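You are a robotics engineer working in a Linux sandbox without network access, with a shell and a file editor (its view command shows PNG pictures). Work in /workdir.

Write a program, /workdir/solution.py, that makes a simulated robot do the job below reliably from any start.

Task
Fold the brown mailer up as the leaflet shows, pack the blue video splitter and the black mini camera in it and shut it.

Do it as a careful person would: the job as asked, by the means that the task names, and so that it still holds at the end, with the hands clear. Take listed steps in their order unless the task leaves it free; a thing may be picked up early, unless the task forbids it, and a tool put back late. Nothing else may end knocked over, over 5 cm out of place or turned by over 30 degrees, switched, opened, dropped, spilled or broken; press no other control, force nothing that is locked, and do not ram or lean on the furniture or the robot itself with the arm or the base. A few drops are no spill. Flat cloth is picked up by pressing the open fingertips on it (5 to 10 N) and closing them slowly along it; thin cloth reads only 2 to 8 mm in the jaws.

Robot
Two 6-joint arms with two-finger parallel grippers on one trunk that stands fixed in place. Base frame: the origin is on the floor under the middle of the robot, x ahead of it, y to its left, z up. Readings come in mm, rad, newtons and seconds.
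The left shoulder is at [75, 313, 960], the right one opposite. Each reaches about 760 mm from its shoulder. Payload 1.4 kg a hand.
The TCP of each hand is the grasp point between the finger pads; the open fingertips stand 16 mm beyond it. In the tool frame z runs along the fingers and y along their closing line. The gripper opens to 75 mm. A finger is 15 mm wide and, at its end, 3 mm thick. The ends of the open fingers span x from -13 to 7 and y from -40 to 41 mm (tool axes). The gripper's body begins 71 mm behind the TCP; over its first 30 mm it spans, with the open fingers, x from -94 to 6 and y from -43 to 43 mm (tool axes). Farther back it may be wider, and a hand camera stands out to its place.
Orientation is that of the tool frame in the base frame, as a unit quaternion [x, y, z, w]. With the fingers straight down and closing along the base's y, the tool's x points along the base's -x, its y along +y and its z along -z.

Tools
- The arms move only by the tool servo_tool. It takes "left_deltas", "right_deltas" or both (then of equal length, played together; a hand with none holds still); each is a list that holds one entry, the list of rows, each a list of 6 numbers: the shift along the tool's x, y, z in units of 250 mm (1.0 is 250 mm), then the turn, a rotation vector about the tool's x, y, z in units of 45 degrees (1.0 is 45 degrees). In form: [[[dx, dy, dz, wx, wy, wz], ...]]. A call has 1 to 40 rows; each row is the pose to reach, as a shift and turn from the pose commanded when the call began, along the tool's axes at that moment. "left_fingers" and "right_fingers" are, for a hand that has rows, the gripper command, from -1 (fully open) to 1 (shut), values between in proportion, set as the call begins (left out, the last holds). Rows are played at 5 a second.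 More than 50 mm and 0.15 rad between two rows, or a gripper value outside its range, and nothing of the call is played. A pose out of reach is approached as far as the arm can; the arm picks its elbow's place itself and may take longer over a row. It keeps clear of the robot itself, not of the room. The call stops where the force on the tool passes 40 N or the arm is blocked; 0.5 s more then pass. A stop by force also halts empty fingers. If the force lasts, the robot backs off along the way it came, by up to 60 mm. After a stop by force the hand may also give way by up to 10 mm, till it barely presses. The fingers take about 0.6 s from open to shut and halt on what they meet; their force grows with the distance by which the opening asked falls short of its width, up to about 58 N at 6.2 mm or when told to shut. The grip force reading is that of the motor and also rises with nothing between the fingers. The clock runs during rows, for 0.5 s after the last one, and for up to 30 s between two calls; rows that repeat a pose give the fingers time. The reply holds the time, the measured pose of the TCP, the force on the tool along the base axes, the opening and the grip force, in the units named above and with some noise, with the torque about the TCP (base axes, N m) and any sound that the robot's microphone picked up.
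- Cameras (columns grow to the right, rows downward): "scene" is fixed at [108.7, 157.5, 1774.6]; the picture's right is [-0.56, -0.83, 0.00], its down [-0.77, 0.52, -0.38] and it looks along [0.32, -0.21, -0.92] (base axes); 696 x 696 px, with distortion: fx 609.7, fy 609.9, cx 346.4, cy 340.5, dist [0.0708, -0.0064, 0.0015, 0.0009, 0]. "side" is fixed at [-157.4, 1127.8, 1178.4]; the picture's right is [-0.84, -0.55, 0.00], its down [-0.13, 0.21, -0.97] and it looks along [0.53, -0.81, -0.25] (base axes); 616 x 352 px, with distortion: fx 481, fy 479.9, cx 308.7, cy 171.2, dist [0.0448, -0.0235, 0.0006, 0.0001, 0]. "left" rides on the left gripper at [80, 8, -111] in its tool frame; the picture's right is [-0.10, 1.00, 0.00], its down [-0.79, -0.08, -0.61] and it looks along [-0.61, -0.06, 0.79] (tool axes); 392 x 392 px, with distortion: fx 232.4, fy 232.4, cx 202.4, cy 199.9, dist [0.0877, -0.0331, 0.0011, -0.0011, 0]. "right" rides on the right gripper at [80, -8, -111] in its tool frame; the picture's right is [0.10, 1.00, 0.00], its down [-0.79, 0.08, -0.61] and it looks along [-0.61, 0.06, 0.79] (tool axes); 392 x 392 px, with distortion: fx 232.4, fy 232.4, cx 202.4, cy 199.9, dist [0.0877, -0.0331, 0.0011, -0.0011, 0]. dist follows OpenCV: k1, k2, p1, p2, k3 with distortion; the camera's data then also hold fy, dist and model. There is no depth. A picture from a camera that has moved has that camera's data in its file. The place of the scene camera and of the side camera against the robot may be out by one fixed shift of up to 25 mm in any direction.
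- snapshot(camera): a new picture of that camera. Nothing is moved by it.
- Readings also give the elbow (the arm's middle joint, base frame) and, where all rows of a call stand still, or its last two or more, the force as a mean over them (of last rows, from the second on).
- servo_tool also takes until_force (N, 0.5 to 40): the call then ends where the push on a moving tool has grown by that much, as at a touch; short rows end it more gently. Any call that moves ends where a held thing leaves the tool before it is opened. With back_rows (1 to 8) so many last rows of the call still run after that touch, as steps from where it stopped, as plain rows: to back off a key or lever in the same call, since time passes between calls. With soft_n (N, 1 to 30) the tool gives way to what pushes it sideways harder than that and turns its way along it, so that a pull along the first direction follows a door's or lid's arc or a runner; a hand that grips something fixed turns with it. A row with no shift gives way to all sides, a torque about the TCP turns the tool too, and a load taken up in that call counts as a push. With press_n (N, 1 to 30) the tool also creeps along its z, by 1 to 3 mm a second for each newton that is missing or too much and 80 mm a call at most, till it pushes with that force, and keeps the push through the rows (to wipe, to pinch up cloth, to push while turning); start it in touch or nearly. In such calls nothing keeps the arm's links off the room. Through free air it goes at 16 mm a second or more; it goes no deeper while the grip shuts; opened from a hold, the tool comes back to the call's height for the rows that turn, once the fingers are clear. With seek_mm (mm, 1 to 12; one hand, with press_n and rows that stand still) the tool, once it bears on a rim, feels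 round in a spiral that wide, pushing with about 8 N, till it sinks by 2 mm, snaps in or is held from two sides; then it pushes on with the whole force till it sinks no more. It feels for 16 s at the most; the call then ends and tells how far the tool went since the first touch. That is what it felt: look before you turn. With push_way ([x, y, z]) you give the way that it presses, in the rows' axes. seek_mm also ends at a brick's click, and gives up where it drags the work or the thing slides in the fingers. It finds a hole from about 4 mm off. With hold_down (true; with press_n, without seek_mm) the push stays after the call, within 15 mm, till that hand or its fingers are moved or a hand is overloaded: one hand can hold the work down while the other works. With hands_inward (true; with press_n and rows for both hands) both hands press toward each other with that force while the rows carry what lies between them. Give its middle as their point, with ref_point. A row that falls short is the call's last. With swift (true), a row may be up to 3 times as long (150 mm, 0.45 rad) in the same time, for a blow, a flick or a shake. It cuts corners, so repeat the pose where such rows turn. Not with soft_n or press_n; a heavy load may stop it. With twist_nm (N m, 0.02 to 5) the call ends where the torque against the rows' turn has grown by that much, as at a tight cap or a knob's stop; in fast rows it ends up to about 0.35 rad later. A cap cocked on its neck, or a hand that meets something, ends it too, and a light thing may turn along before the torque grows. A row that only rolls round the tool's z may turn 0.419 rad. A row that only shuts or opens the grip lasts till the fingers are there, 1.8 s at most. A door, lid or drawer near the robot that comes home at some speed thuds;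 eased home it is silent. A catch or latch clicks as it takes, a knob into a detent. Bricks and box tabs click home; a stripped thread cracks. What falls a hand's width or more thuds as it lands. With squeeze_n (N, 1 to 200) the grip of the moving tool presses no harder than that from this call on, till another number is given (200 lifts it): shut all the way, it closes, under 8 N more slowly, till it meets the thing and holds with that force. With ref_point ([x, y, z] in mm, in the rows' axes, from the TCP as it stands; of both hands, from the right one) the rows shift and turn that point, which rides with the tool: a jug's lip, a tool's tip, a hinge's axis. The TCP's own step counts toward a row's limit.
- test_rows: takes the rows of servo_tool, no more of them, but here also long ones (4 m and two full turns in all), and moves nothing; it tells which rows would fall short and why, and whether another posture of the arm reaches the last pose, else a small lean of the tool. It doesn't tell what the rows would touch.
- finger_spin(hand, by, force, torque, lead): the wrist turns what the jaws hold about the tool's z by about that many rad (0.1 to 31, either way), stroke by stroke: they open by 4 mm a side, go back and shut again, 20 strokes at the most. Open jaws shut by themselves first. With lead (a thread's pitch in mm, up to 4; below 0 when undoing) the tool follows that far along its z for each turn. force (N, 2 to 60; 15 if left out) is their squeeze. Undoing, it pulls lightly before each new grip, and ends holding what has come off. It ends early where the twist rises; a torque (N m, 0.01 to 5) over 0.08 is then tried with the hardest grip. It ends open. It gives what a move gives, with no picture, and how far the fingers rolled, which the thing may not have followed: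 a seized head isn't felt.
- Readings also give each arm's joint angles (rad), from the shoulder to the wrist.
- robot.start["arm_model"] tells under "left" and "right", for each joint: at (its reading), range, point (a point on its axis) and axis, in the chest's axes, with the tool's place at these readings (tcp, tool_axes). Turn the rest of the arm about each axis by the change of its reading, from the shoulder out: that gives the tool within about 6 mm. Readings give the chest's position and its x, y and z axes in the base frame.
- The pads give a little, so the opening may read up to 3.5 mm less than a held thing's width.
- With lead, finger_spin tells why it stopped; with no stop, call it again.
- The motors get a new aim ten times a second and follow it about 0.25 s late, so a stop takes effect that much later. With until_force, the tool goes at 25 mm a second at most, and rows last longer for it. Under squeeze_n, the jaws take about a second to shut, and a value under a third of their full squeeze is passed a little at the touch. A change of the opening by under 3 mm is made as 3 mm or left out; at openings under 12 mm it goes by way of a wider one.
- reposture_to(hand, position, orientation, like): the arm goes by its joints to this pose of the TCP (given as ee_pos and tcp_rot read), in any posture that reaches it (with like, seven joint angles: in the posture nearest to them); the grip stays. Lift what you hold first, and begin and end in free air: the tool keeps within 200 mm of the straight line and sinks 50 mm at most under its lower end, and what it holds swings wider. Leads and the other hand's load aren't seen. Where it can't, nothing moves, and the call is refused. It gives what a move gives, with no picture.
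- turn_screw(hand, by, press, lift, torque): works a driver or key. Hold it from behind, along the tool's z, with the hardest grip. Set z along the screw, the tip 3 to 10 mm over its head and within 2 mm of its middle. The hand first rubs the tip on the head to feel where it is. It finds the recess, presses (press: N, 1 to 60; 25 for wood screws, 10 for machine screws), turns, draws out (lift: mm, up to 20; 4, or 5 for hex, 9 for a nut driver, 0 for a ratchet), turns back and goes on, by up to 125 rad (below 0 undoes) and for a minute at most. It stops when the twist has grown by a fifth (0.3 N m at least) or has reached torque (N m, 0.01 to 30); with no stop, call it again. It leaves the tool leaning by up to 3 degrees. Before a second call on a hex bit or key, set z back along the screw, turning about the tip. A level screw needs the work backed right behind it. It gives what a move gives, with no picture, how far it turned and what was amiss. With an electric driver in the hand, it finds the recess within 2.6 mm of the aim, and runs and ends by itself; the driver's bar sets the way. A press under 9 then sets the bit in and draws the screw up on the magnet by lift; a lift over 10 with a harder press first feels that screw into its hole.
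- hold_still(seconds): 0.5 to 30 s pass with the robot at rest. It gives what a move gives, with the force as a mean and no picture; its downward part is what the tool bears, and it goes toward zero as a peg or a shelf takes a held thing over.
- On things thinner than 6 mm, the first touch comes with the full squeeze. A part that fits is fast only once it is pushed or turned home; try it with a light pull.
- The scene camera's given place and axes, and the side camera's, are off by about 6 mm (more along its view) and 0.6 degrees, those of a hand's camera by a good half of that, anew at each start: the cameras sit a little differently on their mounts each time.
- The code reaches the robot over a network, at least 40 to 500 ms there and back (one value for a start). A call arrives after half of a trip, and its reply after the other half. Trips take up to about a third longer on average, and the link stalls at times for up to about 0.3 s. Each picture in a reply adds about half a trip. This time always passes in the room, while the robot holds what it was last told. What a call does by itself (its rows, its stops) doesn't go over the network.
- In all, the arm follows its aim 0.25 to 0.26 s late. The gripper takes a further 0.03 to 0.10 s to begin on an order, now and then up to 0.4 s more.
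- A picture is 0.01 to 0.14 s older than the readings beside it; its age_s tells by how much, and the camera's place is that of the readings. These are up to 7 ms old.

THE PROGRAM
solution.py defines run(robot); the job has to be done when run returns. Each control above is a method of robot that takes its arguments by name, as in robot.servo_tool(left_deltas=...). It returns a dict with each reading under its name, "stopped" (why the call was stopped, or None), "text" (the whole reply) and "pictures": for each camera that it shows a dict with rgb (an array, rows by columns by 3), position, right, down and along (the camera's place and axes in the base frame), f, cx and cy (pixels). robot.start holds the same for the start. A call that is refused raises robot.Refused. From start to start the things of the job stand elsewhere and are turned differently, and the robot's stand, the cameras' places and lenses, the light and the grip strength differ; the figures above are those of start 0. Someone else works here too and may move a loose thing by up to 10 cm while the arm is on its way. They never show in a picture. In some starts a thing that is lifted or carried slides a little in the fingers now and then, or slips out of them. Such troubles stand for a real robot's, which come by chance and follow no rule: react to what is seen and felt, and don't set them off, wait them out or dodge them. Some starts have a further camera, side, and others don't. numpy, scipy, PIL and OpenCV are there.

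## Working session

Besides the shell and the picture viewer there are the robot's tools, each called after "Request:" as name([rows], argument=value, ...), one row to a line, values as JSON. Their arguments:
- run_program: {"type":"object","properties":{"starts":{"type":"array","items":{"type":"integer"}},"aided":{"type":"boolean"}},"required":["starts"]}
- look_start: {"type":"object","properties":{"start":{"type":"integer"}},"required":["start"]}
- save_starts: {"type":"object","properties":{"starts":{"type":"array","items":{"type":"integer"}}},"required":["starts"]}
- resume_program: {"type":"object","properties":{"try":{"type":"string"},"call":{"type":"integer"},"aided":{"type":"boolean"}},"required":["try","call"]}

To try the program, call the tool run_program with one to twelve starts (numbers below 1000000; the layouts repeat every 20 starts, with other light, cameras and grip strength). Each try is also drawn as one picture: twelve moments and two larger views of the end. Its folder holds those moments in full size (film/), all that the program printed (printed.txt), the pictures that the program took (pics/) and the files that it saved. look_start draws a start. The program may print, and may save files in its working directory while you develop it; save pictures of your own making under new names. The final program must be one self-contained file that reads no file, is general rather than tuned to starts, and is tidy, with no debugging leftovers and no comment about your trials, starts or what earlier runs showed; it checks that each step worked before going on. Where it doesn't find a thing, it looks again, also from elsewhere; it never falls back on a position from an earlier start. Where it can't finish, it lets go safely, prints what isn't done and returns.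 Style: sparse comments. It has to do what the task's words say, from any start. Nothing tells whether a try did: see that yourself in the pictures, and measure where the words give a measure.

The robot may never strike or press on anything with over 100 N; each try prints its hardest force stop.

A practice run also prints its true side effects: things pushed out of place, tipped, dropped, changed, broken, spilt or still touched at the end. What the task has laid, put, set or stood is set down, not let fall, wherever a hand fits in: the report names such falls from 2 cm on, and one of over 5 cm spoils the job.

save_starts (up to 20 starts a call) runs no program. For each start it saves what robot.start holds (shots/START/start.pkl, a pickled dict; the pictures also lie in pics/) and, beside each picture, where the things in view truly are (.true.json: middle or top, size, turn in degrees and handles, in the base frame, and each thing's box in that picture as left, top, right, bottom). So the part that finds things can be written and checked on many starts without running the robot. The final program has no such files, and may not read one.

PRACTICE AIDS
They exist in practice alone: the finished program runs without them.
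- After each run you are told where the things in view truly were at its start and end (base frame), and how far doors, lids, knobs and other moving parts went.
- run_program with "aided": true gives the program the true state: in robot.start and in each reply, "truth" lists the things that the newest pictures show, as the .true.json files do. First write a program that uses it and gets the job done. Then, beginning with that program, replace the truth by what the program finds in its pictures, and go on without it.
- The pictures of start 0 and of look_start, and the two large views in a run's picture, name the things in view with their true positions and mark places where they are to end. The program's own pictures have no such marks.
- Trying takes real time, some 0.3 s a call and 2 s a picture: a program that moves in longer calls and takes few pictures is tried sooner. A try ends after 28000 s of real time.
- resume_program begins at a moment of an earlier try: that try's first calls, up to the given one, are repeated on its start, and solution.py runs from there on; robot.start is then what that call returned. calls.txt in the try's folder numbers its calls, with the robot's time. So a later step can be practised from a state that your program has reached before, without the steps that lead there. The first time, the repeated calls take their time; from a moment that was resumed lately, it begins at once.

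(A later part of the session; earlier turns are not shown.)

```bash
cd /workdir/dev; cat p2_eye.py p3_base.py
```

```text
# ---------------------------------------------------------------- the mailer's shape

U, V, Z = np.eye(3)
CARD = 3.


def blank():
    """Each panel: parent, the way it lies from its crease, and its outline, which begins with that crease."""
    wall = lambda s: [(-105, 59 * s), (105, 59 * s), (105, 127 * s), (-105, 127 * s)]
    corner = [(92, 285), (89.5, 293.5), (84, 300), (75, 303)]
    panels = {'base': (None, V, [(-108.5, -59), (108.5, -59), (108.5, 59), (-108.5, 59)]),
              'front': ('base', -V, wall(-1)), 'back': ('base', V, wall(1)),
              'lid': ('back', V, [(-97, 127), (97, 127), (97, 241.3), (-97, 241.3)]),
              'flap': ('lid', V, [(-92, 241.3), (92, 241.3)] + corner + [(-u, v) for u, v in corner[::-1]])}
    for h, s in (('left', -1), ('right', 1)):
        put = lambda points, t=1: [(u * s, v * t) for u, v in points]
        ear = [(105, 125.5), (105, 62), (155, 62), (159, 66), (159, 110), (133, 124)]
        panels[h + ' front ear'] = ('front', s * U, put(ear, -1))
        panels[h + ' back ear'] = ('back', s * U, put(ear))
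        panels[h + ' wing'] = ('lid', s * U, put([(97, 235), (97, 130), (112, 133), (128, 143), (143, 158.5), (156, 179), (156, 214)]))
        panels[h + ' outer'] = ('base', s * U, put([(108.5, 59.4), (108.5, -59.4), (176.3, -59.4), (176.3, 59.4)]))
        panels[h + ' top'] = (h + ' outer', s * U, put([(176.3, 55), (176.3, -55), (183.1, -55), (183.1, 55)]))
        panels[h + ' inner'] = (h + ' top', s * U, put([(183.1, 55), (183.1, -55), (249.5, -54), (249.5, 54)]))
    return {k: (parent, way, np.array([(u, v, CARD / 2) for u, v in outline])) for k, (parent, way, outline) in panels.items()}


PANELS = blank()
NAMES = list(PANELS)
SLOTS = [np.array([(s * u, t * v, CARD / 2) for u, v in ((99.5, 20), (104, 20), (104, 43), (99.5, 43))])
         for s in (-1, 1) for t in (-1, 1)]


def hinged(folds):
    """Turn and shift of each panel from its place in the flat blank."""
    poses = {}
    for a, (name, (parent, way, outline)) in zip(folds, PANELS.items()):
        R, t = poses[parent] if parent else (np.eye(3), np.zeros(3))
        fold = rx(a * way[1]) if way[1] else ry(-a * way[0])
        poses[name] = R @ fold, t + R @ (outline[0] - fold @ outline[0])
    return np.array([p[0] for p in poses.values()]), np.array([p[1] for p in poses.values()])


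def sides(outline):
    """Start, end and outward normal of each side of a convex outline."""
    a, b = outline, np.roll(outline, -1, 0)
    n = np.cross(b - a, Z) / np.linalg.norm(b - a, axis=1)[:, None]
    return a, b, n * np.sign(((a - outline.mean(0)) * n).sum(1))[:, None]


def inside(outline, points, margin=0.):
    a, _, n = sides(outline)
    return (points @ n.T - (a * n).sum(1)).max(-1) < margin


def marks(gap=5.):
    """Points along all edges: panel, place, outward normal, and the panel that folds there (-1 on a cut edge)."""
    rows = []
    for k, (name, (parent, _, outline)) in enumerate(PANELS.items()):
        for shape, sign in [(outline, 1)] + [(slot, -1) for slot in SLOTS if not parent]:
            for a, b, n in zip(*sides(shape)):
                count = round(np.linalg.norm(b - a) / gap)
                for p in a + (b - a) * (np.arange(count)[:, None] + .5) / max(count, 1):
                    joined = [j for j, other in enumerate(PANELS.values()) if j != k and inside(other[2], p + .5 * n)]
                    if not (name == 'front' and abs(p[0]) < 12 and p[1] < -100):
                        rows.append((k, p, sign * n, max(k, joined[0]) if joined else -1))
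    return [np.array(column) for column in zip(*rows)]


OWNER, PLACE, OUTWARD, CREASE = marks()


# ---------------------------------------------------------------- seeing

class View:
    """A picture and the camera that took it."""

    def __init__(self, picture):
        self.eye = np.array(picture['position'], float)
        self.axes = Rot.from_matrix(np.array([picture[k] for k in ('right', 'down', 'along')]).T).as_matrix()
        self.focal, self.middle = vec(picture['f'], picture.get('fy', picture['f'])), vec(picture['cx'], picture['cy'])
        self.dist = np.array(picture.get('dist', [0] * 5), float)
        self.rgb = cv2.GaussianBlur(picture['rgb'].astype(np.float32), (0, 0), .7)
        self.size = vec(*self.rgb.shape[1::-1])
        self.light = np.log(self.rgb.mean(2) + 8)
        self.warm = np.log((self.rgb[..., 0] + 8) / (self.rgb[..., 2] + 8))
        top = self.rgb.max(2)
        self.dark = top < .3 * np.percentile(top, 92)
        solid = cv2.morphologyEx(self.dark.astype(np.uint8), cv2.MORPH_OPEN, np.ones((7, 7)))
        self.hidden = cv2.dilate(solid, np.ones((9, 9))).astype(np.float32)
        self.tone = np.percentile(self.warm[self.hidden == 0], 85)

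    def project(self, points, eye=None, axes=None):
        d = (points - (self.eye if eye is None else eye)) @ (self.axes if axes is None else axes)
        depth = np.maximum(d[..., 2], .3 * np.linalg.norm(d, axis=-1))
        x, y = d[..., 0] / depth, d[..., 1] / depth
        k1, k2, p1, p2 = self.dist[:4]
        r = np.minimum(x * x + y * y, 1.8)
        s = 1 + k1 * r + k2 * r * r
        return self.middle + self.focal * np.stack([x * s + 2 * p1 * x * y + p2 * (r + 2 * x * x),
                                                    y * s + p1 * (r + 2 * y * y) + 2 * p2 * x * y], -1)

    def sample(self, image, pixels, border=0):
        p = pixels.astype(np.float32)
        return cv2.remap(image, p[..., 0], p[..., 1], cv2.INTER_LINEAR, borderValue=border)

    def fingertip(self, guess):
        x, y = int(guess[0]) - 16, int(guess[1]) - 14
        patch = cv2.resize(self.rgb[y:y + 36, x:x + 33].max(2), None, fx=4, fy=4, interpolation=cv2.INTER_CUBIC)
        mask = (patch < np.percentile(patch, (8, 70)).mean()).astype(np.uint8)
        mask = cv2.morphologyEx(mask, cv2.MORPH_OPEN, cv2.getStructuringElement(cv2.MORPH_ELLIPSE, (13, 13)))
        count, label = cv2.connectedComponents(mask)
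        rows, columns = np.nonzero(label == np.bincount(label[-1], minlength=count + 1)[1:].argmax() + 1)
        near = (rows > rows.min(initial=999) + 4) & (rows < rows.min(initial=999) + 16)
        return vec(x + (columns[near].mean() + .5) / 4 - .5, y + rows.min() / 4 - .5) if near.any() else vec(0, 0)

    def edges(self, folds, eye, axes):
        """The marks in sight from eye, in the mailer's frame, and what lies round each."""
        R, t = hinged(folds)
        face = np.sign(((eye - t) * R[:, :, 2]).sum(1) - CARD / 2)
        flat = PLACE + Z * CARD / 2 * face[OWNER, None]
        points = np.einsum('nij,nj->ni', R[OWNER], flat) + t[OWNER]
        outward = np.einsum('nij,nj->ni', R[OWNER], OUTWARD)
        sight = points - eye
        far = np.linalg.norm(sight, axis=1)
        pixels = self.project(points, eye, axes)
        k = np.flatnonzero((np.abs(np.r_[folds, 90])[CREASE] > 35) & (np.abs((sight * R[OWNER, :, 2]).sum(1)) > .1 * far)
                           & ((pixels > 4) & (pixels < self.size - 5)).all(1))
        covered, backed = np.zeros((2, len(k)), bool)
        rays = np.array([sight[k] + 2.5 * outward[k], sight[k] - 2.5 * outward[k]])
        for j, (_, _, outline) in enumerate(PANELS.values()):
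            origin, way = (eye - t[j]) @ R[j], rays @ R[j]
            s = (CARD / 2 - origin[2]) / np.where(np.abs(way[..., 2]) < 1e-6, 1e-6, way[..., 2])
            hit = inside(outline, origin + s[..., None] * way) & (OWNER[k] != j) & (s > 0)
            covered |= hit[1] & (s[1] < 1) | hit[0] & (s[0] < 1 - 8 / far[k])
            backed |= hit[0]
        k, backed = k[~covered], backed[~covered]
        along = self.project(points[k] + np.cross(R[OWNER[k], :, 2], outward[k]), eye, axes) - pixels[k]
        normal = along[:, ::-1] * (1, -1) / (np.linalg.norm(along, axis=1)[:, None] + 1e-9)
        normal *= np.sign(((self.project(points[k] + outward[k], eye, axes) - pixels[k]) * normal).sum(1))[:, None]
        cut = (CREASE[k] < 0) & ((sight[k] * outward[k]).sum(1) < -.15 * far[k])
        return Edges(k, flat[k], points[k], pixels[k], normal, backed, cut)

    def response(self, edges, span):
        """How much each place along each mark's normal looks like the end of a card face."""
        steps = np.arange(-span - 2, span + 2.1, .5)
        line = edges.pixels[:, None] + steps[:, None] * edges.normal[:, None]
        side = edges.normal[:, None, ::-1] * (1, -1)
        light, warm = (sum(self.sample(image, line + k * side) for k in (-1.2, 0, 1.2)) / 3 for image in (self.light, self.warm))
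        dim, pale = light[:, 1:-7] - light[:, 7:-1], warm[:, 1:-7] - warm[:, 7:-1]
        brown = np.clip((np.maximum(warm[:, :-8], warm[:, 1:-7]) - self.tone + .42) / .2, 0, 1)
        value = np.where(edges.cut[:, None], np.maximum(dim, 0) / .5 + pale / .6,
                         np.where(edges.backed[:, None], np.abs(dim) / .25, pale / .3))
        clear = self.sample(self.hidden, line, 1) < .1
        clear = clear[:, :-8] & clear[:, 8:]
        return steps[4:-4], np.tanh(np.maximum(value, 0)) * brown * clear, clear


Edges = namedtuple('Edges', 'number flat points pixels normal backed cut')
POSE, FOLDS = slice(0, 3), slice(33, 33 + len(NAMES))
ERRORS = {'scene': slice(3, 9), 'left': slice(9, 21), 'right': slice(21, 33)}
SLACK = vec(1.5, 1.5, 1.5, .4, .4, .4)


class Belief:
    """The mailer's place and folds, and the errors of the scene camera and the arms, with their covariance."""

    def __init__(self):
        arm = np.r_[.8, 1.2, 1.5, 2.2, 1.8, 2.5, SLACK]
        self.P = np.diag(np.r_[9, 9, 3, 14, 14, 16, .8, .8, .8, arm, arm, np.full(len(NAMES), .1)] ** 2)
        self.x = np.zeros(len(self.P))
        self.mount = {h: vec(80, 8 * SIGN[h], -111) for h in HANDS}

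    def frame(self, x=None):
        x = self.x if x is None else x
        return vec(x[0], x[1], TABLE), rz(x[2])

    def fold(self, name):
        return self.x[FOLDS][NAMES.index(name)]

    def expect(self, folds, doubt=6):
        for name, angle in folds.items():
            self.reset(FOLDS.start + NAMES.index(name), angle, doubt)

    def reset(self, k, value, doubt):
        self.x[k], self.P[k], self.P[:, k] = value, 0, 0
        self.P[k, k] = np.diag(doubt ** 2) if isinstance(k, slice) else doubt ** 2

    def stir(self, shift, turn):
        self.P[POSE, POSE] += np.diag(vec(shift, shift, turn) ** 2)

    def camera(self, view, name, q, x):
        """The camera's place and axes in the base frame."""
        error = x[ERRORS[name]]
        tilt = ex(np.radians(error[-3:]))
        if name == 'scene':
            return view.eye + error[:3], tilt @ view.axes
        tip, R = fk(name, q + np.radians(error[:6]))[:2]
        return tip + error[6:9] + tilt @ R @ (self.mount[name] - TIP), tilt @ R @ fk(name, q)[1].T @ view.axes

    def relative(self, view, name, q, x):
        (origin, turn), (eye, axes) = self.frame(x), self.camera(view, name, q, x)
        return turn.T @ (eye - origin), turn.T @ axes

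    def gauge(self, view, h, q, width):
        """Finds where a hand's camera sits from its open fingertips."""
        axes = fk(h, q)[1].T @ view.axes
        tips = np.array([(6.6, s * (width / 2 + 1.9), 16) for s in (-1, 1)])
        seen = np.array([view.fingertip(p) for p in view.project(tips, self.mount[h], axes)])
        found = least_squares(lambda eye: (view.project(tips, eye, axes) - seen).ravel(), self.mount[h])
        good = np.abs(found.fun).max() < 1 and np.linalg.norm(found.x - self.mount[h]) < 14
        if good:
            self.mount[h] = found.x
        return good

    def match(self, view, name, q, x):
        """Fits the edges from the guess x: the state, its covariance, and which marks were found and which in the open."""
        used = np.r_[POSE, ERRORS[name], FOLDS]
        prior, P = np.linalg.inv(self.P), self.P

        def image(x, edges):
            R, t = hinged(x[FOLDS])
            k = OWNER[edges.number]
            return view.project(np.einsum('nij,nj->ni', R[k], edges.flat) + t[k], *self.relative(view, name, q, x))

        for share in (1, .55, .3, .15, .08):
            edges = view.edges(x[FOLDS], *self.relative(view, name, q, x))
            if len(edges.number) < 12:
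                return self.x, self.P, edges.number[:0], edges.number
            J = np.zeros((len(edges.number), len(x)))
            for k in used:
                J[:, k] = ((image(x + np.eye(len(x))[k] * .01, edges) - edges.pixels) * edges.normal).sum(1) * 100
            doubt = np.clip(np.sqrt(((J @ self.P) * J).sum(1)), 0, 14) * share
            steps, value, clear = view.response(edges, int(2 * doubt.max()) + 3)
            move = np.zeros(len(x))
            for narrow in (1.2, .9, .7, .55, .45):
                width = np.hypot(doubt * narrow, 1.1)
                like = value ** 3 * np.exp(-.5 * ((steps - (J @ move)[:, None]) / width[:, None]) ** 2)
                total = like.sum(1)
                weight = .3 * total / (total + .25) / (1.8 + .15 * width ** 2)
                P = np.linalg.inv(prior + J.T @ (J * weight[:, None]))
                move = P @ (J.T @ (weight * (like * steps).sum(1) / (total + 1e-9)) + prior @ (self.x - x))
            x = x + move
        near = np.abs(steps - (J @ move)[:, None]) <= 1.5
        return x, P, edges.number[(value * near).max(1) > .35], edges.number[(clear & near).any(1)]

    def sweep(self, view, name, q, shift, turn, best=3):
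        """The likeliest places of the mailer within this shift and turn of the believed one."""
        edges = view.edges(self.x[FOLDS], *self.relative(view, name, q, self.x))
        keep = np.flatnonzero(~edges.backed)
        keep = keep[::len(keep) // 130 + 1]
        if len(keep) < 10:
            return []
        eye, axes = self.camera(view, name, q, self.x)
        step = max(shift / 22, 3)
        scale = view.focal[0] / np.linalg.norm(eye - self.frame()[0]) * step
        warm = cv2.GaussianBlur(np.clip(view.warm, view.tone - .4, view.tone), (0, 0), max(scale * .5, 1))
        grid = np.arange(-shift, shift + 1, step)
        shifts = np.stack(np.meshgrid(grid, grid, [0]), -1).reshape(-1, 3)
        guesses = []
        for a in np.arange(-turn, turn + .1, step / 2.5):
            points = edges.points[keep] @ rz(self.x[2] + a).T + self.frame()[0]
            pixels = view.project(points + shifts[:, None], eye, axes)
            c, s = np.cos(np.radians(a)), np.sin(np.radians(a))
            across = edges.normal[keep] @ vec((c, -s), (s, c)) * (scale * .8 + 1)
            step_down = view.sample(warm, pixels - across) - view.sample(warm, pixels + across)
            score = (np.clip(step_down, -.1, .3) * (view.sample(view.hidden, pixels, 1) < .5)).sum(1)
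            guesses.append((score.max(), *shifts[score.argmax(), :2], a))
        chosen = []
        for _, *move in sorted(guesses, reverse=True):
            if all(np.abs((np.array(move) - other) * (1, 1, 2.5)).max() > 2.5 * step for other in chosen):
                chosen.append(np.array(move))
        return [self.x + np.r_[move, np.zeros(len(self.x) - 3)] for move in chosen[:best]]

    def scan(self, view, name, q, x, panel, angles):
        """The angle of this panel's fold that explains the picture best, and by what lead over distant ones."""
        x, seat, scores = x.copy(), self.relative(view, name, q, x), []
        for x[FOLDS.start + NAMES.index(panel)] in angles:
            edges = view.edges(x[FOLDS], *seat)
            _, value, clear = view.response(edges, 2) if len(edges.number) else (0, np.zeros((0, 1)), np.zeros((0, 1)))
            scores.append((value.max(1) - .35 * clear.any(1)).sum())
        best = np.argmax(scores)
        return angles[best], scores[best] - max(np.array(scores)[np.abs(angles - angles[best]) > 14], default=0)


# ---------------------------------------------------------------- looking and moving in the mailer's frame

SIDE = {'left': -1, 'right': 1}
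OTHER = {'left': 'right', 'right': 'left'}
NONE = np.zeros(3)


def stance(h, yaw=0, front=0, out=0):
    """Hand orientation in the mailer's frame: camera turned outward, hand leaning to the front and outward."""
    s = SIDE[h]
    return ry(s * out) @ rx(front) @ rz(s * yaw - 90) @ np.diag([1., -1, -1])


def spoke(way, angle):
    return way * np.cos(np.radians(angle)) + Z * np.sin(np.radians(angle))


class Worker:
    def __init__(self, robot):
        self.body, self.belief = Body(robot), Belief()
        self.arm = self.body.arm

    def world(self, p, O, f=NONE, *own):
        origin, turn = self.belief.frame()
        return (origin + turn @ np.array(p, float), turn @ O, (np.reshape(f, (-1, 3)) @ turn.T).ravel(), *own)

    def local(self, p):
        origin, turn = self.belief.frame()
        return (p - origin) @ turn

    def tip(self, h):
        return self.local(self.arm[h].tip)

    def aim(self, h):
        return self.local(self.arm[h].aim[0]), self.belief.frame()[1].T @ self.arm[h].aim[1]

    def go(self, ways, jaws=None, **options):
        return self.body.move({h: [self.world(*w) for w in way] for h, way in ways.items()}, jaws, **options)

    def lean(self, h, points, yaw=0, out=0, least=0):
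        """The least lean to the front at which the hand reaches all these points."""
        margin = lambda front: min(ik(h, *self.world(p, stance(h, yaw, front, out))[:2])[1] for p in points)
        leans = range(least, 56, 4)
        return next((a for a in leans if margin(a) > .12), max(leans, key=margin))

    def up(self, h, z=100):
        p, O = self.aim(h)
        return [((p[0], p[1], max(z, p[2])), O)]

    def see(self, name, shift=0, turn=0, view=None):
        """Takes a picture and fits the mailer to it, allowing for this much shift and turn."""
        belief = self.belief
        view = view or View(self.body.look(name))
        q = self.arm[name].q if name in HANDS else None
        if name in HANDS:
            belief.reset(slice(ERRORS[name].stop - 6, ERRORS[name].stop), 0, SLACK)
        belief.stir(min(shift, 6) + .5, min(turn, 3) + .3)
        good = lambda fit: len(fit[2]) > max(30, .55 * len(fit[3]))
        fit = belief.match(view, name, q, belief.x)
        if not good(fit) or shift > 6:
            kept, spread = belief.x, belief.P.copy()
            belief.stir(8, 3)
            for guess in belief.sweep(view, name, q, max(shift, 40), max(turn, 14)):
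                belief.x = guess
                fit = max(fit, belief.match(view, name, q, guess), key=lambda f: len(f[2]) - 8 * (f is not fit))
            belief.x, belief.P = kept, spread
        self.last = (view, name, q, fit)
        if good(fit):
            belief.x, belief.P = fit[:2]
            for h in HANDS:
                self.arm[h].correct(belief.x[ERRORS[h]])
        return good(fit)

    def measure(self, name, panel, low, high):
        """The angle of a fold that may lie anywhere in this range."""
        belief, view = self.belief, View(self.body.look(name))
        self.see(name, 5, 2, view)
        q = self.arm[name].q if name in HANDS else None
        angle, self.lead = belief.scan(view, name, q, belief.x, panel, np.arange(low, high + 1, 3.))
        belief.expect({panel: angle}, 3)
        self.see(name, view=view)
        return belief.fold(panel)

    def survey(self):
        spot = lambda x, y, z=1000: (vec(x, y, z), DOWN, NONE)
        self.body.move({h: [spot(min(arm.tip[0], 250), arm.tip[1]), spot(235, 290 * SIGN[h])] for h, arm in self.arm.items()},
                       {h: 75 for h in HANDS})
        self.belief.reset(POSE, (370, 0, -90), vec(30, 30, 5))
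        if not self.see('scene', 180, 60):
            raise Failed('the mailer was not found')
        for h in HANDS:
            s = SIDE[h]
            self.body.move({h: [spot(250, 200 * SIGN[h])]})
            O = stance(h, 0, self.lean(h, [(85 * s, 15, 150)]), 0)
            self.go({h: [((85 * s, 15, 150), O)]}, rest=1)
            view = View(self.body.look(h))
            self.belief.gauge(view, h, self.arm[h].q, self.arm[h].width)
            self.see(h, view=view)
            if h == 'left':
                self.go({h: [((-150, 30, 150), stance(h, 0, 10, 5))]})

    def rise(self, *hands, z=110):
        low = [h for h in hands if self.aim(h)[0][2] < z - 30]
        if low:
            self.go({h: self.up(h, z) for h in low})

    def pressing(self, u, v, O, force):
        return [((u, v, 100), O), ((u, v, 22), O), ((u, v, 6), O, NONE, 8), ((u, v, 3), O, -force * Z, 8)]
```

```bash
cd /workdir/dev; cat p4_fold.py
```

```text
# ---------------------------------------------------------------- folding

class Folder(Worker):
    def pry(self, h, hinge, way, length, O, force, lift, upto):
        """Lands an open finger beside a flat panel, leans its pad on the edge and raises it by friction."""
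        outer = 16 * O[:, 1] * np.sign(O[:, 1] @ way)
        pad = lambda p, f=NONE, *own: (p - outer, O, np.r_[f, np.cross(outer, f)], *own)
        hinge = hinge * (1, 1, 0)
        spot = hinge + way * (length + 6)
        self.go({h: [pad(spot + 35 * Z), pad(spot + 10 * Z, NONE, 15)]}, {h: 32}, rest=1)
        self.see(h, 3, 1)
        self.go({h: [pad(spot + 2 * Z, NONE, 5), pad(spot, -2 * Z, 5)]})
        hinge[2] = (self.tip(h) + outer)[2]
        for k in range(3):
            self.go({h: [pad(hinge + way * (length - 2), -(3 + k) * way - (2 - .5 * k) * Z, 3)]})
            reach = (self.tip(h) + outer - hinge) @ way
            if reach < length:
                break
        row = lambda a, share=1: pad(hinge + spoke(way, a) * (reach - 1), -force * spoke(way, a) + spoke(way, a + 90) * lift * share)
        start = np.degrees(15 / length)
        self.go({h: [pad(hinge + way * (reach - 1), -force * way - 2 * Z)] * 2 + [row(start * k, k) for k in (.25, .5, .75, 1)]})
        if np.linalg.norm(self.tip(h) + outer - hinge) > reach - 14:
            self.go({h: [row(a) for a in np.linspace(start, upto, 7)[1:]]}, step=10, rest=1)
        end = self.tip(h) + outer
        self.go({h: [pad(end - 4 * Z + 6 * way), pad(end + 20 * way), pad(end + 22 * way + 16 * Z)]}, step=12)

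    def lift(self, h, hinge, way, length, O, force, lift, angles, width):
        """Leans a pad on the edge of a panel that stands a little off the table, and raises it further."""
        outer = width / 2 * O[:, 1] * np.sign(O[:, 1] @ way)
        depth = min(length * spoke(way, angles[0])[2] - 3, 16)
        pad = lambda a, gap, f=NONE: (hinge + length * spoke(way, a) - depth * (Z + way * abs(O[2, 1])) + gap * way - outer,
                                      O, np.r_[f, np.cross(outer, f)])
        row = lambda a, share: pad(a, -1, -force * spoke(way, a) + spoke(way, a + 90) * lift * share)
        self.go({h: [(pad(angles[0], 14)[0] + 40 * Z, O), pad(angles[0], 14)]}, {h: width}, step=25)
        self.go({h: [pad(angles[0], 0), row(angles[0], 0)] + [row(a, 1) for a in np.linspace(*angles, 9)[1:]]}, step=10, rest=2)
        p = self.tip(h)
        self.go({h: [(p + 8 * way - 6 * Z, O), (p + 34 * way - 6 * Z, O), (p + 36 * way + 20 * Z, O)]}, step=15)

    def arc(self, hinge, way, length, angles, O, push, overlap=13):
        """Carries a raised panel round its crease: by its edge while it rises, by its face from there on."""
        def row(a):
            p = length * spoke(way, a) - overlap * Z + 4 * way if a < 90 else (length - overlap) * spoke(way, a) + 4 * spoke(way, a - 90)
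            along = max(a + 90, 150)
            return np.maximum(hinge + p, (-999, -999, 6)), O(a), push * spoke(way, along) / np.sin(np.radians(along - a))
        return [row(a) for a in angles]

    def back_ear(self, h):
        s, o, name = SIDE[h], OTHER[h], h + ' back ear'
        hinge, way = vec(105 * s, 82, CARD / 2), s * U
        front = self.lean(h, [(172 * s, 82, 90), (65 * s, 82, 90)], out=10, least=4)
        O = lambda a: stance(h, 0, front, np.interp(a, (90, 150), (15, 5)))
        hold = stance(o, 15, self.lean(o, [(-62 * s, 40, 100)], 15, 14), 14)
        self.go({h: self.up(h) + [((150 * s, 82, 90), O(0))], o: self.up(o) * 3 + self.pressing(-62 * s, 40, hold, 18)}, {h: 0, o: 0})
        self.pry(h, hinge, way, 54, O(0), 4.5, 1.8, 60)
        self.belief.expect({name: 24}, 10)
        a = self.measure(h, name, 0, 60)
        rows = self.arc(hinge, way, 54, np.linspace(a, 170, 10), O, 2)
        self.go({h: [(rows[0][0] + 16 * way + 30 * Z, O(a)), (rows[0][0] + 16 * way, O(a))] + rows + [((65 * s, 82, 7), O(170), -4 * Z)]},
                {h: 0}, step=20, rest=4)
        self.go({h: self.arc(hinge, way, 54, (150, 125, 100, 80), O, 0) + [((128 * s, 82, 85), O(0))]}, step=25)
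        self.belief.expect({name: 92}, 6)
        self.measure(h, name, 0, 120)

    def ear_pose(self, h, wall, front):
        """The hand on a back ear, with the back wall at this angle."""
        O = stance(h, 0, front)
        return vec(105 * SIDE[h], 59, 1.5) + 52 * spoke(V, 46 + wall) + 10 * O[:, 2], O

    def ear_lean(self, h, wall):
        return self.lean(h, [self.ear_pose(h, wall, 0)[0] + Z * z for z in (0, 70)], least=int(max(wall - 60, -12)))

    def take_ear(self, h):
        lean = self.ear_lean(h, self.belief.fold('back'))
        off = lambda d: (self.ear_pose(h, self.belief.fold('back'), lean)[0] - d * stance(h, 0, lean)[:, 2], stance(h, 0, lean))
        self.rise(h)
        self.go({h: self.up(h, 110) + [off(80), off(42)]}, {h: 45}, rest=1)
        self.see(h, 3, 1)
        self.go({h: [off(0)]}, step=20)
        self.go({}, {h: 0}, rest=3)
        return lean

    def leave_ear(self, h):
        p, O = self.aim(h)
        self.go({h: [(p, O)]}, {h: 35}, rest=2)
        self.go({h: [(p - 40 * O[:, 2] + 10 * Z, O), (p - 50 * O[:, 2] + 35 * Z, rx(6) @ O)]})

    def raise_back(self, lean, goal=None):
        """Both hands turn the back wall upright by its ears, stroke by stroke, and carry the mailer to the goal."""
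        wall, start = self.belief.fold('back'), self.belief.x[POSE].copy()
        pose = lambda h, more=0: self.ear_pose(h, wall + more, lean[h] + more)
        while True:
            gain, ways = min(92 - wall, 58 - max(lean.values())), {h: [] for h in HANDS}
            for k in np.linspace(.125, 1, 8):
                if goal is not None:
                    self.belief.x[POSE] = start + (goal - start) * np.clip((k - .25) / .75, 0, 1)
                for h in HANDS:
                    ways[h].append(self.world(*pose(h, gain * min(1, k * 1.15)), -2.5 * Z))
            self.body.move(ways, step=25, rest=2)
            wall, goal, lean = wall + gain, None, {h: a + gain for h, a in lean.items()}
            self.belief.expect({'back': wall}, 4)
            if wall > 89:
                return lean
            for h in HANDS:
                self.go({h: [pose(h)]}, {h: 24}, rest=1)
                lean[h] = self.ear_lean(h, wall)
                self.go({h: [pose(h)]})
                self.go({}, {h: 0}, rest=3)

    def rock(self, way, edge, beyond, force, angle):
        """Both hands tilt the mailer over an edge of its base, so that the table bends the panel beyond that edge."""
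        held, pivot = {h: self.aim(h) for h in HANDS}, edge * way

        def row(h, a, share):
            R, f = ex(np.cross(Z, way) * np.radians(a)), -force * share * Z
            p = pivot + R @ (held[h][0] - pivot)
            return p - (1.2 * way + abs(way[0]) * V) * a, R @ held[h][1], np.r_[f, np.cross((beyond * way - (p - pivot) * np.abs(way)), f)]
        angles = np.linspace(0, angle, 8)
        self.go({h: [row(h, a, min(a / 12, 1)) for a in angles] for h in HANDS}, rest=6)
        self.go({h: [row(h, a, .5) for a in angles[-2::-1]] for h in HANDS})

    def square_up(self, goal):
        lean = self.raise_back({h: self.take_ear(h) for h in HANDS}, goal)
        self.rock(-V, 59, 38, 3.5, 40)
        self.leave_ear('right')
        self.go({'left': [self.ear_pose('left', 92 - less, lean['left'] - less) for less in (12, 24, 34)]})
        self.belief.expect({'back': 58, 'front': 15}, 4)
        self.see('right', 12, 4)
        self.hold_base()
        self.leave_ear('left')
        self.belief.expect({'back': 43}, 6)
        self.measure('left', 'back', 0, 70)

    def hold_base(self):
        hold = stance('right', 90, 0, 25)
        self.go({'right': self.up('right', 120) + [((85, 10, 120), hold)] + self.pressing(52, 33, hold, 28)}, {'right': 24})

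    def front_wall(self):
        h, hinge = 'left', vec(-62, -59, CARD / 2)
        low = stance(h, 90, 14, 5)
        self.go({h: self.up(h, 110) + [((-120, -50, 110), stance(h, 60, 6, 15)), ((-62, -115, 80), low)]}, {h: 40}, rest=1)
        a = self.measure(h, 'front', 0, 60)
        self.lift(h, hinge, -V, 68, low, 4.5, 4, (a, 72), 40)
        self.belief.expect({'front': 30}, 10)
        a = self.measure(h, 'front', 0, 60)
        O = lambda a: stance(h, 90, np.interp(a, (25, 60, 90, 150), (10, 14, 14, 5)), np.interp(a, (20, 90), (10, 25)))
        rows = self.arc(hinge, -V, 68, np.linspace(a, 170, 12), O, 4.5)
        self.go({h: [(rows[0][0] - 14 * V + 30 * Z, O(a)), (rows[0][0] - 14 * V, O(a))] + rows + [((-62, -8, 7), O(170), -8 * Z)]},
                {h: 0}, step=20, rest=5)
        self.go({h: self.arc(hinge, -V, 68, (150, 125, 100, 80), O, 0) + [((-72, -85, 105), O(80))]}, step=25)
        self.belief.expect({'front': 92}, 6)
        if self.measure(h, 'front', 0, 120) < 70:
            raise Failed('front')

    def pinch_front(self, h):
        O = stance(h, 90, 0, 25)
        grip = lambda z: (vec(72 * SIDE[h], -59, 1.5) + 40 * spoke(-V, self.belief.fold('front')) + z * Z, O)
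        self.go({h: self.up(h, 110) + [grip(68), grip(42)]}, {h: 50}, rest=1)
        self.see(h, 3, 1)
        self.go({h: [grip(0)]}, step=25)
        self.go({}, {h: 0}, rest=3)
        self.go({h: [(*grip(0), -10 * Z)]})

    def leave_front(self, h):
        p, O = self.aim(h)
        self.go({h: [(p, O)]})
        self.go({}, {h: 45}, rest=1)
        self.go({h: [(p + 70 * Z, O)]})

    def front_ear(self, h):
        s, name, O = SIDE[h], h + ' front ear', stance(h, 10, 8, 10)
        at = lambda out, back, z=44: ((s * (105 + out), -59 + back, z), O)
        self.rise(h)
        self.go({h: self.up(h, 115) + [at(38, -42, 115), at(38, -42, 80)]}, {h: 0})
        self.see(h, 3, 1)
        path = [at(38, -42), at(38, -15), at(30, 10), at(15, 27), at(0, 32), at(-20, 28), at(-34, 18)]
        self.go({h: path + [(*at(-39, 8), -3 * V)]}, step=20, rest=5)
        self.go({h: path[:3:-1] + [at(16, 32), at(22, 28, 110)]}, step=25)
        self.belief.expect({name: 92}, 6)
        self.measure(h, name, 0, 120)

    def front_ears(self):
        self.pinch_front('left')
        self.front_ear('right')
        self.pinch_front('right')
        self.leave_front('left')
        self.front_ear('left')

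    def hold_back_wall(self):
        lean = {'left': self.take_ear('left')}
        self.leave_front('right')
        lean['right'] = self.take_ear('right')
        self.raise_back(lean)
        for h in HANDS:
            self.rock(SIDE[h] * U, 108.5, 30, 2, 38)
            self.belief.expect({h + ' outer': 14}, 4)
        self.go({'right': [(*self.aim('right'), -14 * Z)]})
        self.leave_ear('left')

    def side_wall(self, h):
        s, v = SIDE[h], -12
        way, foot = s * U, vec(108.5 * s, v, CARD / 2)
        O = lambda a: stance(h, 0, np.interp(a, (20, 60), (8, 25)), 12)
        self.go({h: self.up(h, 120) + [((200 * s, v - 10, 110), O(60)), ((215 * s, v - 10, 100), O(0))]}, {h: 60}, rest=1)
        a = self.measure(h, h + ' outer', 0, 40)
        self.lift(h, foot, way, 141, O(0), 2.2, 1.2, (a, 68), 60)
        self.belief.expect({h + ' outer': 30}, 6)
        self.belief.expect({h + ' top': 2, h + ' inner': 2}, 4)
        a = self.measure(h, h + ' outer', 0, 60)
        rows = self.arc(foot, way, 141, np.linspace(a, 92, 8), O, 1.2, 17)
        self.go({h: [(rows[0][0] + 14 * way + 30 * Z, O(a)), (rows[0][0] + 14 * way, O(a))] + rows}, {h: 0}, step=22)
        O = stance(h, 0, 25, 0)
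        inner = lambda u, z, width, f=NONE: (vec((u + width / 2) * s, v, z), O, f)
        self.go({h: [inner(92, 110, 0, -2 * way), inner(82, 98, 0, -2 * way - Z)]}, step=12)
        self.go({h: [inner(78, 95, 60, -2 * way - Z)]}, {h: 60}, step=12, rest=1)
        self.go({h: [inner(77, 74, 60, -way - 4 * Z), inner(72, 55, 60, -4 * Z), inner(70, 38, 60, -3 * Z)]}, step=12)
        v, O = 34, stance(h, 0, 47, 0)
        self.go({h: [inner(80, 33, 42, -Z)]}, {h: 42}, step=12, rest=1)
        self.go({h: [inner(105, 31, 0)]}, {h: 0}, step=8, rest=3)
        self.go({}, {h: 0}, rest=1, squeeze_n=6)
        self.go({h: [inner(105, 26, 0, -12 * Z), inner(105, 18, 0, -16 * Z)]}, step=3, rest=2)
        self.go({h: [inner(105, 16, 0, -24 * Z)]}, step=3, rest=3)
        self.go({h: [(self.tip(h) + 2 * Z, O)]}, {h: 0}, squeeze_n=200)
        self.belief.expect({h + ' outer': 90, h + ' top': 90, h + ' inner': 90, h + ' front ear': 90, h + ' back ear': 90}, 2)
```

```bash
cd /workdir/dev; cat dbg.py m5.py dry.py lib.py
```

```text
import os,time,pickle,sys
np.set_printoptions(precision=0, suppress=True, linewidth=200)
def log(*a):
    with open('log.txt','a') as f: print(*a,file=f)
def startno():
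    import re
    return int(re.search(r'start(\d+)',os.getcwd()).group(1))
def variant(): return startno()//20
REC=[]; T0=time.time(); JOB=[]; CALLS=[0]
def things(r):
    t=r.get('truth',[]); return t['things'] if isinstance(t,dict) else t
def angles(r):
    return ' '.join(sorted(f"{''.join(w[0] for w in t['name'].split()[2:])}={t['now']:.0f}" for t in things(r) if 'mailer' in t['name'] and 'now' in t and abs(t['now'])>2.5))+' '+' '.join(f"@{t['centre'][0]:.0f},{t['centre'][1]:.0f},{t['yaw']:.0f}"+(f" tilt {t['tilt']}" if t.get('tilt') else '') for t in things(r) if t['name']=='brown mailer')
def v3(a): return ','.join('%.0f'%x for x in a)
class Spy:
    def __init__(s,r): s.r=r; s.start=r.start; s.Refused=r.Refused
    def __getattr__(s,n):
        f=getattr(s.r,n)
        def g(**k):
            r=f(**k); CALLS[0]+=1
            REC.append(dict(n=CALLS[0],call=n,args={a:b for a,b in k.items() if 'deltas' not in a},r={a:b for a,b in r.items() if a!='pictures'},wall=time.time()-T0,
                 frame=JOB[0].belief.frame() if JOB else None,belief=(JOB[0].belief.x.copy(),JOB[0].belief.P.copy(),dict(JOB[0].belief.mount)) if JOB and n=='snapshot' else None))
            if r.get('text'):
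                extra=[l for l in r['text'].split('\n') if l and not l.startswith(('left_','right_','chest','time_s','left joints','right joints','stops so far','picture'))]
                if extra and n!='snapshot': log('   TEXT',[e[:150] for e in extra])
            return r
        return g
def where():
    f=sys._getframe(2)
    while f.f_code.co_name in('go','move','_m','wait','_w','<lambda>','<dictcomp>'): f=f.f_back
    return f.f_code.co_name[:10]+':'+str(f.f_lineno-f.f_code.co_firstlineno)
def line(b,hands):
    J=JOB[0]; o=[]
    for h in hands:
        A=b.arm[h]; T=J.belief.frame()[1]; o.append(f"{h[0].upper()} {v3(J.tip(h))} e{v3(T.T@(A.tip-A.aim[0]))} F{v3(T.T@A.force)} w{A.width:.0f}/{b.reply[h+'_grasp_force']:.0f}")
    return f"#{CALLS[0]} {b.reply['time_s']:.0f}s "+' | '.join(o)+' '+angles(b.reply)
_move=Body.move
def _m(self,ways,jaws=None,**k):
    ok=_move(self,ways,jaws,**k)
    log(where(),line(self,[h for h in HANDS if h in ways or h in (jaws or {})]))
    return ok
Body.move=_m
_wait=Body.wait
def _w(self,s):
    _wait(self,s); log('wait',line(self,[]))
Body.wait=_w
def mark(job,name):
    st=dict(calls=CALLS[0],job={k:v for k,v in job.__dict__.items() if k not in('body','arm','last','belief')},belief=dict(job.belief.__dict__),arms={h:dict(a.__dict__) for h,a in job.arm.items()})
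    pickle.dump(st,open(f'state_{name}.pkl','wb')); pickle.dump(REC,open('log.pkl','wb'))
    log('==',name,'call',CALLS[0],'wall %.0f'%(time.time()-T0))
def restore(job,path):
    st=pickle.load(open(path,'rb')); CALLS[0]=st['calls']; job.__dict__.update(st['job']); job.belief.__dict__.update(st['belief'])
    for h,a in st['arms'].items(): job.arm[h].__dict__.update(a)
def short(n): return ''.join(w[0] for w in n.split())
TRUE={'front wall':'front','back wall':'back','tuck flap':'flap','lid':'lid'}
for _h in HANDS: TRUE.update({_h+' front ear':_h+' front ear',_h+' back ear':_h+' back ear',_h+' lid wing':_h+' wing',_h+' outer wall':_h+' outer',_h+' wall top':_h+' top',_h+' inner wall':_h+' inner'})
def true_folds(r): return {TRUE[t['name'][13:]]:t['now'] for t in things(r) if t['name'][13:] in TRUE and 'mailer' in t['name'] and 'now' in t}
KNOWN={}
def ang(j,key): return true_folds(j.body.reply).get(key,float('nan'))
CHEAT=[False]
_see=Worker.see
def _s(self,name,*a,**k):
    if 'dry' in os.getcwd(): return True
    if CHEAT[0]: self.belief.expect(true_folds(self.body.reply),1.5)
    x0=self.belief.x.copy(); ok=_see(self,name,*a,**k); view,name,q,fit=self.last; x=self.belief.x
    log('  see',name,'OK' if ok else 'BAD',len(fit[2]),len(fit[3]),'pose %.1f,%.1f,%.1f'%tuple(x[:3]),'moved %.1f,%.1f,%.1f'%tuple((x-x0)[:3]),' '.join('%s=%.0f'%(short(n),f) for n,f in zip(NAMES,x[FOLDS]) if abs(f)>2.5))
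    im=np.clip(view.rgb,0,255).astype(np.uint8); e=view.edges(fit[0][FOLDS],*self.belief.relative(view,name,q,fit[0])); F=set(fit[2]); O=set(fit[3])
    for i,p in zip(e.number,e.pixels): cv2.circle(im,tuple(np.round(p).astype(int)),1,(0,255,0) if i in F else (255,0,0) if i in O else (0,0,255),-1)
    cv2.imwrite(f'fit{CALLS[0]:03d}_{name}.png',im[...,::-1])
    return ok
Worker.see=_s
_meas=Worker.measure
def _me(self,name,panel,*a):
    if 'dry' in os.getcwd(): self.lead=9; return self.belief.fold(panel)
    c=CHEAT[0]; CHEAT[0]=False; r=_meas(self,name,panel,*a); CHEAT[0]=c; t=ang(self,panel)
    log('  MEASURE',name,panel,'%.0f true %.0f lead %.1f'%(r,t,self.lead))
    if c and t==t: self.belief.expect({panel:t},1.5); return t
    return r
Worker.measure=_me
def stages(robot,todo,resume=None):
    job=Job(Spy(robot)); JOB.append(job); names=[n for n,f in todo]; k=0
    if resume and 'dry' not in os.getcwd():
        restore(job,f'/workdir/runs/{resume[0]}/state_{resume[1]}.pkl'); k=names.index(resume[1])
    try:
        for n,f in todo[k:]:
            mark(job,n); f(job)
    except Failed as e: log('FAILED',e)
    finally: mark(job,'end')
class Job(Folder): pass
CHEAT[0]=True
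SHY={0:578,1:478,2:578,3:528,4:528,5:528,6:478,7:528,8:528,9:428,10:578,11:428,12:578,13:428,14:578,15:528,16:528,17:528,18:478,19:528}
def snap(j,*cams):
    for c in cams:
        if c in j.body.robot.start['pictures']: j.body.look(c)
def sideR(j):
    j.go({'left':[(*j.aim('left'),-10*Z)]})
    j.leave_ear('right')
    snap(j,'scene','side')
    j.side_wall('right'); snap(j,'scene','side')
def free(j):
    j.go({h:[j.aim(h)] for h in HANDS}); j.go({},{h:35 for h in HANDS},rest=2)
    j.go({h:[(j.aim(h)[0]+(0,-25,85),stance(h,0,35))] for h in HANDS}); snap(j,'scene','side','left','right')
TODO=[('survey',lambda j:j.survey()),('earR',lambda j:j.back_ear('right')),('earL',lambda j:j.back_ear('left')),
 ('square',lambda j:j.square_up(vec(385,SHY[startno()%20]-441,-90))),('front',lambda j:j.front_wall()),('fears',lambda j:j.front_ears()),
 ('hold',lambda j:j.hold_back_wall()),('sideL',lambda j:(j.side_wall('left'),snap(j,'scene','side'))),('sideR',sideR),('free',free)]
def run(robot): stages(robot,TODO,('016_start13','sideL'))
import sys,os,pickle,numpy as np,json,copy
sys.path.insert(0,'/workdir/dev')
from lib import load,truth
src=open('/workdir/solution.py').read(); G={}
exec(src,G); Rot=G['Rot']; ik=G['ik']; fk=G['fk']
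PART=['fing','body','cam','wrist','fore','rail']; RAD=np.array([12,45,28,66,45,22.]); SS=np.linspace(0,1,9)[:,None]
def segs(h,p,R):
    pts=fk(h,ik(h,p+R[:,2]*16,R)[0])[2]; T=lambda *a:p+R@np.array(a,float)
    return np.array([a+(b-a)*SS for a,b in[(T(0,0,8),T(-35,0,-70)),(T(-44,0,-110),T(-44,0,-166)),(T(85,0,-111),T(30,0,-115)),(pts[4],pts[3]),(pts[3],pts[2]),(T(-30,50,-88),T(-30,-50,-88))]])
def gap(l,r):
    d=np.linalg.norm(segs('left',*l)[:,:,None,None]-segs('right',*r)[None,None],axis=-1).min((1,3))-RAD[:,None]-RAD
    i,j=np.unravel_index(d.argmin(),d.shape); return d.min(),PART[i],PART[j]
def _see(self,name,*a,**k):
    if name=='scene' and not hasattr(self,'seen'):
        m=[t for t in self.body.robot.start['truth'] if t['name']=='brown mailer'][0]; self.belief.x[:3]=(*m['centre'][:2],m['yaw']); self.seen=1
    return True
G['Worker'].see=_see; G['Belief'].gauge=lambda *a:True
class Fake:
    Refused=Exception
    def __init__(s,i):
        s.start=load(i%20); s.tr=list(truth(i%20).values()); s.start['truth']=s.tr; s.n=0; s.t=0
        s.P={h:(np.array(s.start[h+'_ee_pos']),Rot.from_quat(s.start[h+'_tcp_rot']).as_matrix()) for h in('left','right')}
    def rep(s):
        r=dict(s.start); r["text"]=""; r["stopped"]=None; r['time_s']=round(s.t,1)
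        J=G['JOB'][0]
        for h,a in J.arm.items(): p,R=fk(h,a.q_aim)[:2]; r[h+'_ee_pos']=list(p-R[:,2]*16); r[h+'_tcp_rot']=list(Rot.from_matrix(R).as_quat())
        return r
    def servo_tool(s,**k):
        s.n+=1; f=sys._getframe(1)
        while f.f_code.co_name in('g','move','_m','go','<lambda>'): f=f.f_back
        tag=f.f_code.co_name+':'+str(f.f_lineno-f.f_code.co_firstlineno)
        seq={h:[s.P[h]] for h in s.P}
        for h in('left','right'):
            if h+'_deltas' in k:
                p0,R0=s.P[h]; worst=(9,None); plat=999
                for i,row in enumerate(k[h+'_deltas'][0]):
                    p=p0+R0@np.array(row[:3])*250; R=R0@Rot.from_rotvec(np.array(row[3:])*np.pi/4).as_matrix()
                    q,m=ik(h,p+R[:,2]*16,R)
                    if m<worst[0]: worst=(m,i,np.round(q,2),np.round(p))
                    s.P[h]=(p,R); seq[h].append((p,R))
                    pts=p+np.array([(100,0,-100),(100,0,-130),(6,43,-71),(6,-43,-71),(-94,43,-71),(-94,-43,-71),(6,43,-101),(6,-43,-101)])@R.T
                    plat=min(plat,np.hypot(np.maximum(pts[:,0]-163,0),np.maximum(pts[:,2]-855,0)).min())
                if worst[0]<.03: print('  ',tag,h,'margin %.2f'%worst[0],'row',*map(lambda a:np.round(a,2).tolist(),worst[1:]))
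                if plat<15: print('  ',tag,h,'platform %.0f'%plat)
                n=len(k[h+'_deltas'][0])
        g=min((gap(seq['left'][min(i,len(seq['left'])-1)],seq['right'][min(i,len(seq['right'])-1)])+(i,) for i in range(1,n+1)))
        if g[0]<8: print('  ',tag,'arms %.0f'%g[0],*g[1:],'of',n)
        s.t+=n*.2+.8
        return s.rep()
    def snapshot(s,camera): return s.rep()|{'pictures':{camera:s.start['pictures'][camera]}}
    def hold_still(s,seconds): s.t+=seconds; return s.rep()
for i in map(int,sys.argv[1:]):
    d=f'/tmp/dry_start{i}'; os.makedirs(d,exist_ok=True); os.chdir(d); open('log.txt','w'); G['JOB'].clear()
    f=Fake(i); G['run'](f); print('start',i,'time',round(f.t),'calls',f.n)
import numpy as np, cv2, pickle, json, glob, os
def load(i):
    return pickle.load(open(f'/workdir/shots/{i}/start.pkl','rb'))
def truth(i):
    out={}
    for f in sorted(glob.glob(f'/workdir/shots/{i}/pics/*.true.json')):
        for t in json.load(open(f))['things']: out.setdefault(t['name'],t)
    return out
def project(c,P):
    P=np.asarray(P,float); d=P-np.asarray(c['position'])
    z=d@np.asarray(c['along']); x=d@np.asarray(c['right'])/z; y=d@np.asarray(c['down'])/z
    k1,k2,p1,p2,k3=c.get('dist',[0]*5); r2=x*x+y*y
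    s=1+k1*r2+k2*r2*r2+k3*r2**3
    xd=x*s+2*p1*x*y+p2*(r2+2*x*x); yd=y*s+p1*(r2+2*y*y)+2*p2*x*y
    return np.stack([c['f']*xd+c['cx'],c.get('fy',c['f'])*yd+c['cy']],-1)
def rect(c,o,u,v,ur,vr,s=2):
    U,V=np.meshgrid(np.arange(ur[0],ur[1],np.sign(ur[1]-ur[0])/s),np.arange(vr[0],vr[1],np.sign(vr[1]-vr[0])/s))
    P=np.asarray(o)+U[...,None]*np.asarray(u)+V[...,None]*np.asarray(v)
    p=project(c,P).astype(np.float32)
    return cv2.remap(c['rgb'],p[...,0],p[...,1],cv2.INTER_CUBIC)
def save(n,im): cv2.imwrite(n,im[...,::-1] if im.ndim==3 else im)
def loadpic(f):
    c=json.load(open(f.replace('.png','.json'))); c['rgb']=cv2.imread(f)[...,::-1].copy(); return c
def ray(c,px):
    K=np.array([[c['f'],0,c['cx']],[0,c.get('fy',c['f']),c['cy']],[0,0,1]])
    n=cv2.undistortPoints(np.array(px,float).reshape(-1,1,2),K,np.array(c.get('dist',[0]*5),float)).reshape(-1,2)
    d=n[:,:1]*np.array(c['right'])+n[:,1:]*np.array(c['down'])+np.array(c['along'])
    return d/np.linalg.norm(d,axis=1)[:,None]
def tri(obs):
    A=np.zeros((3,3));b=np.zeros(3)
    for c,px in obs:
        d=ray(c,px)[0]; M=np.eye(3)-np.outer(d,d); A+=M;b+=M@np.array(c['position'])
    return np.linalg.solve(A,b)
```

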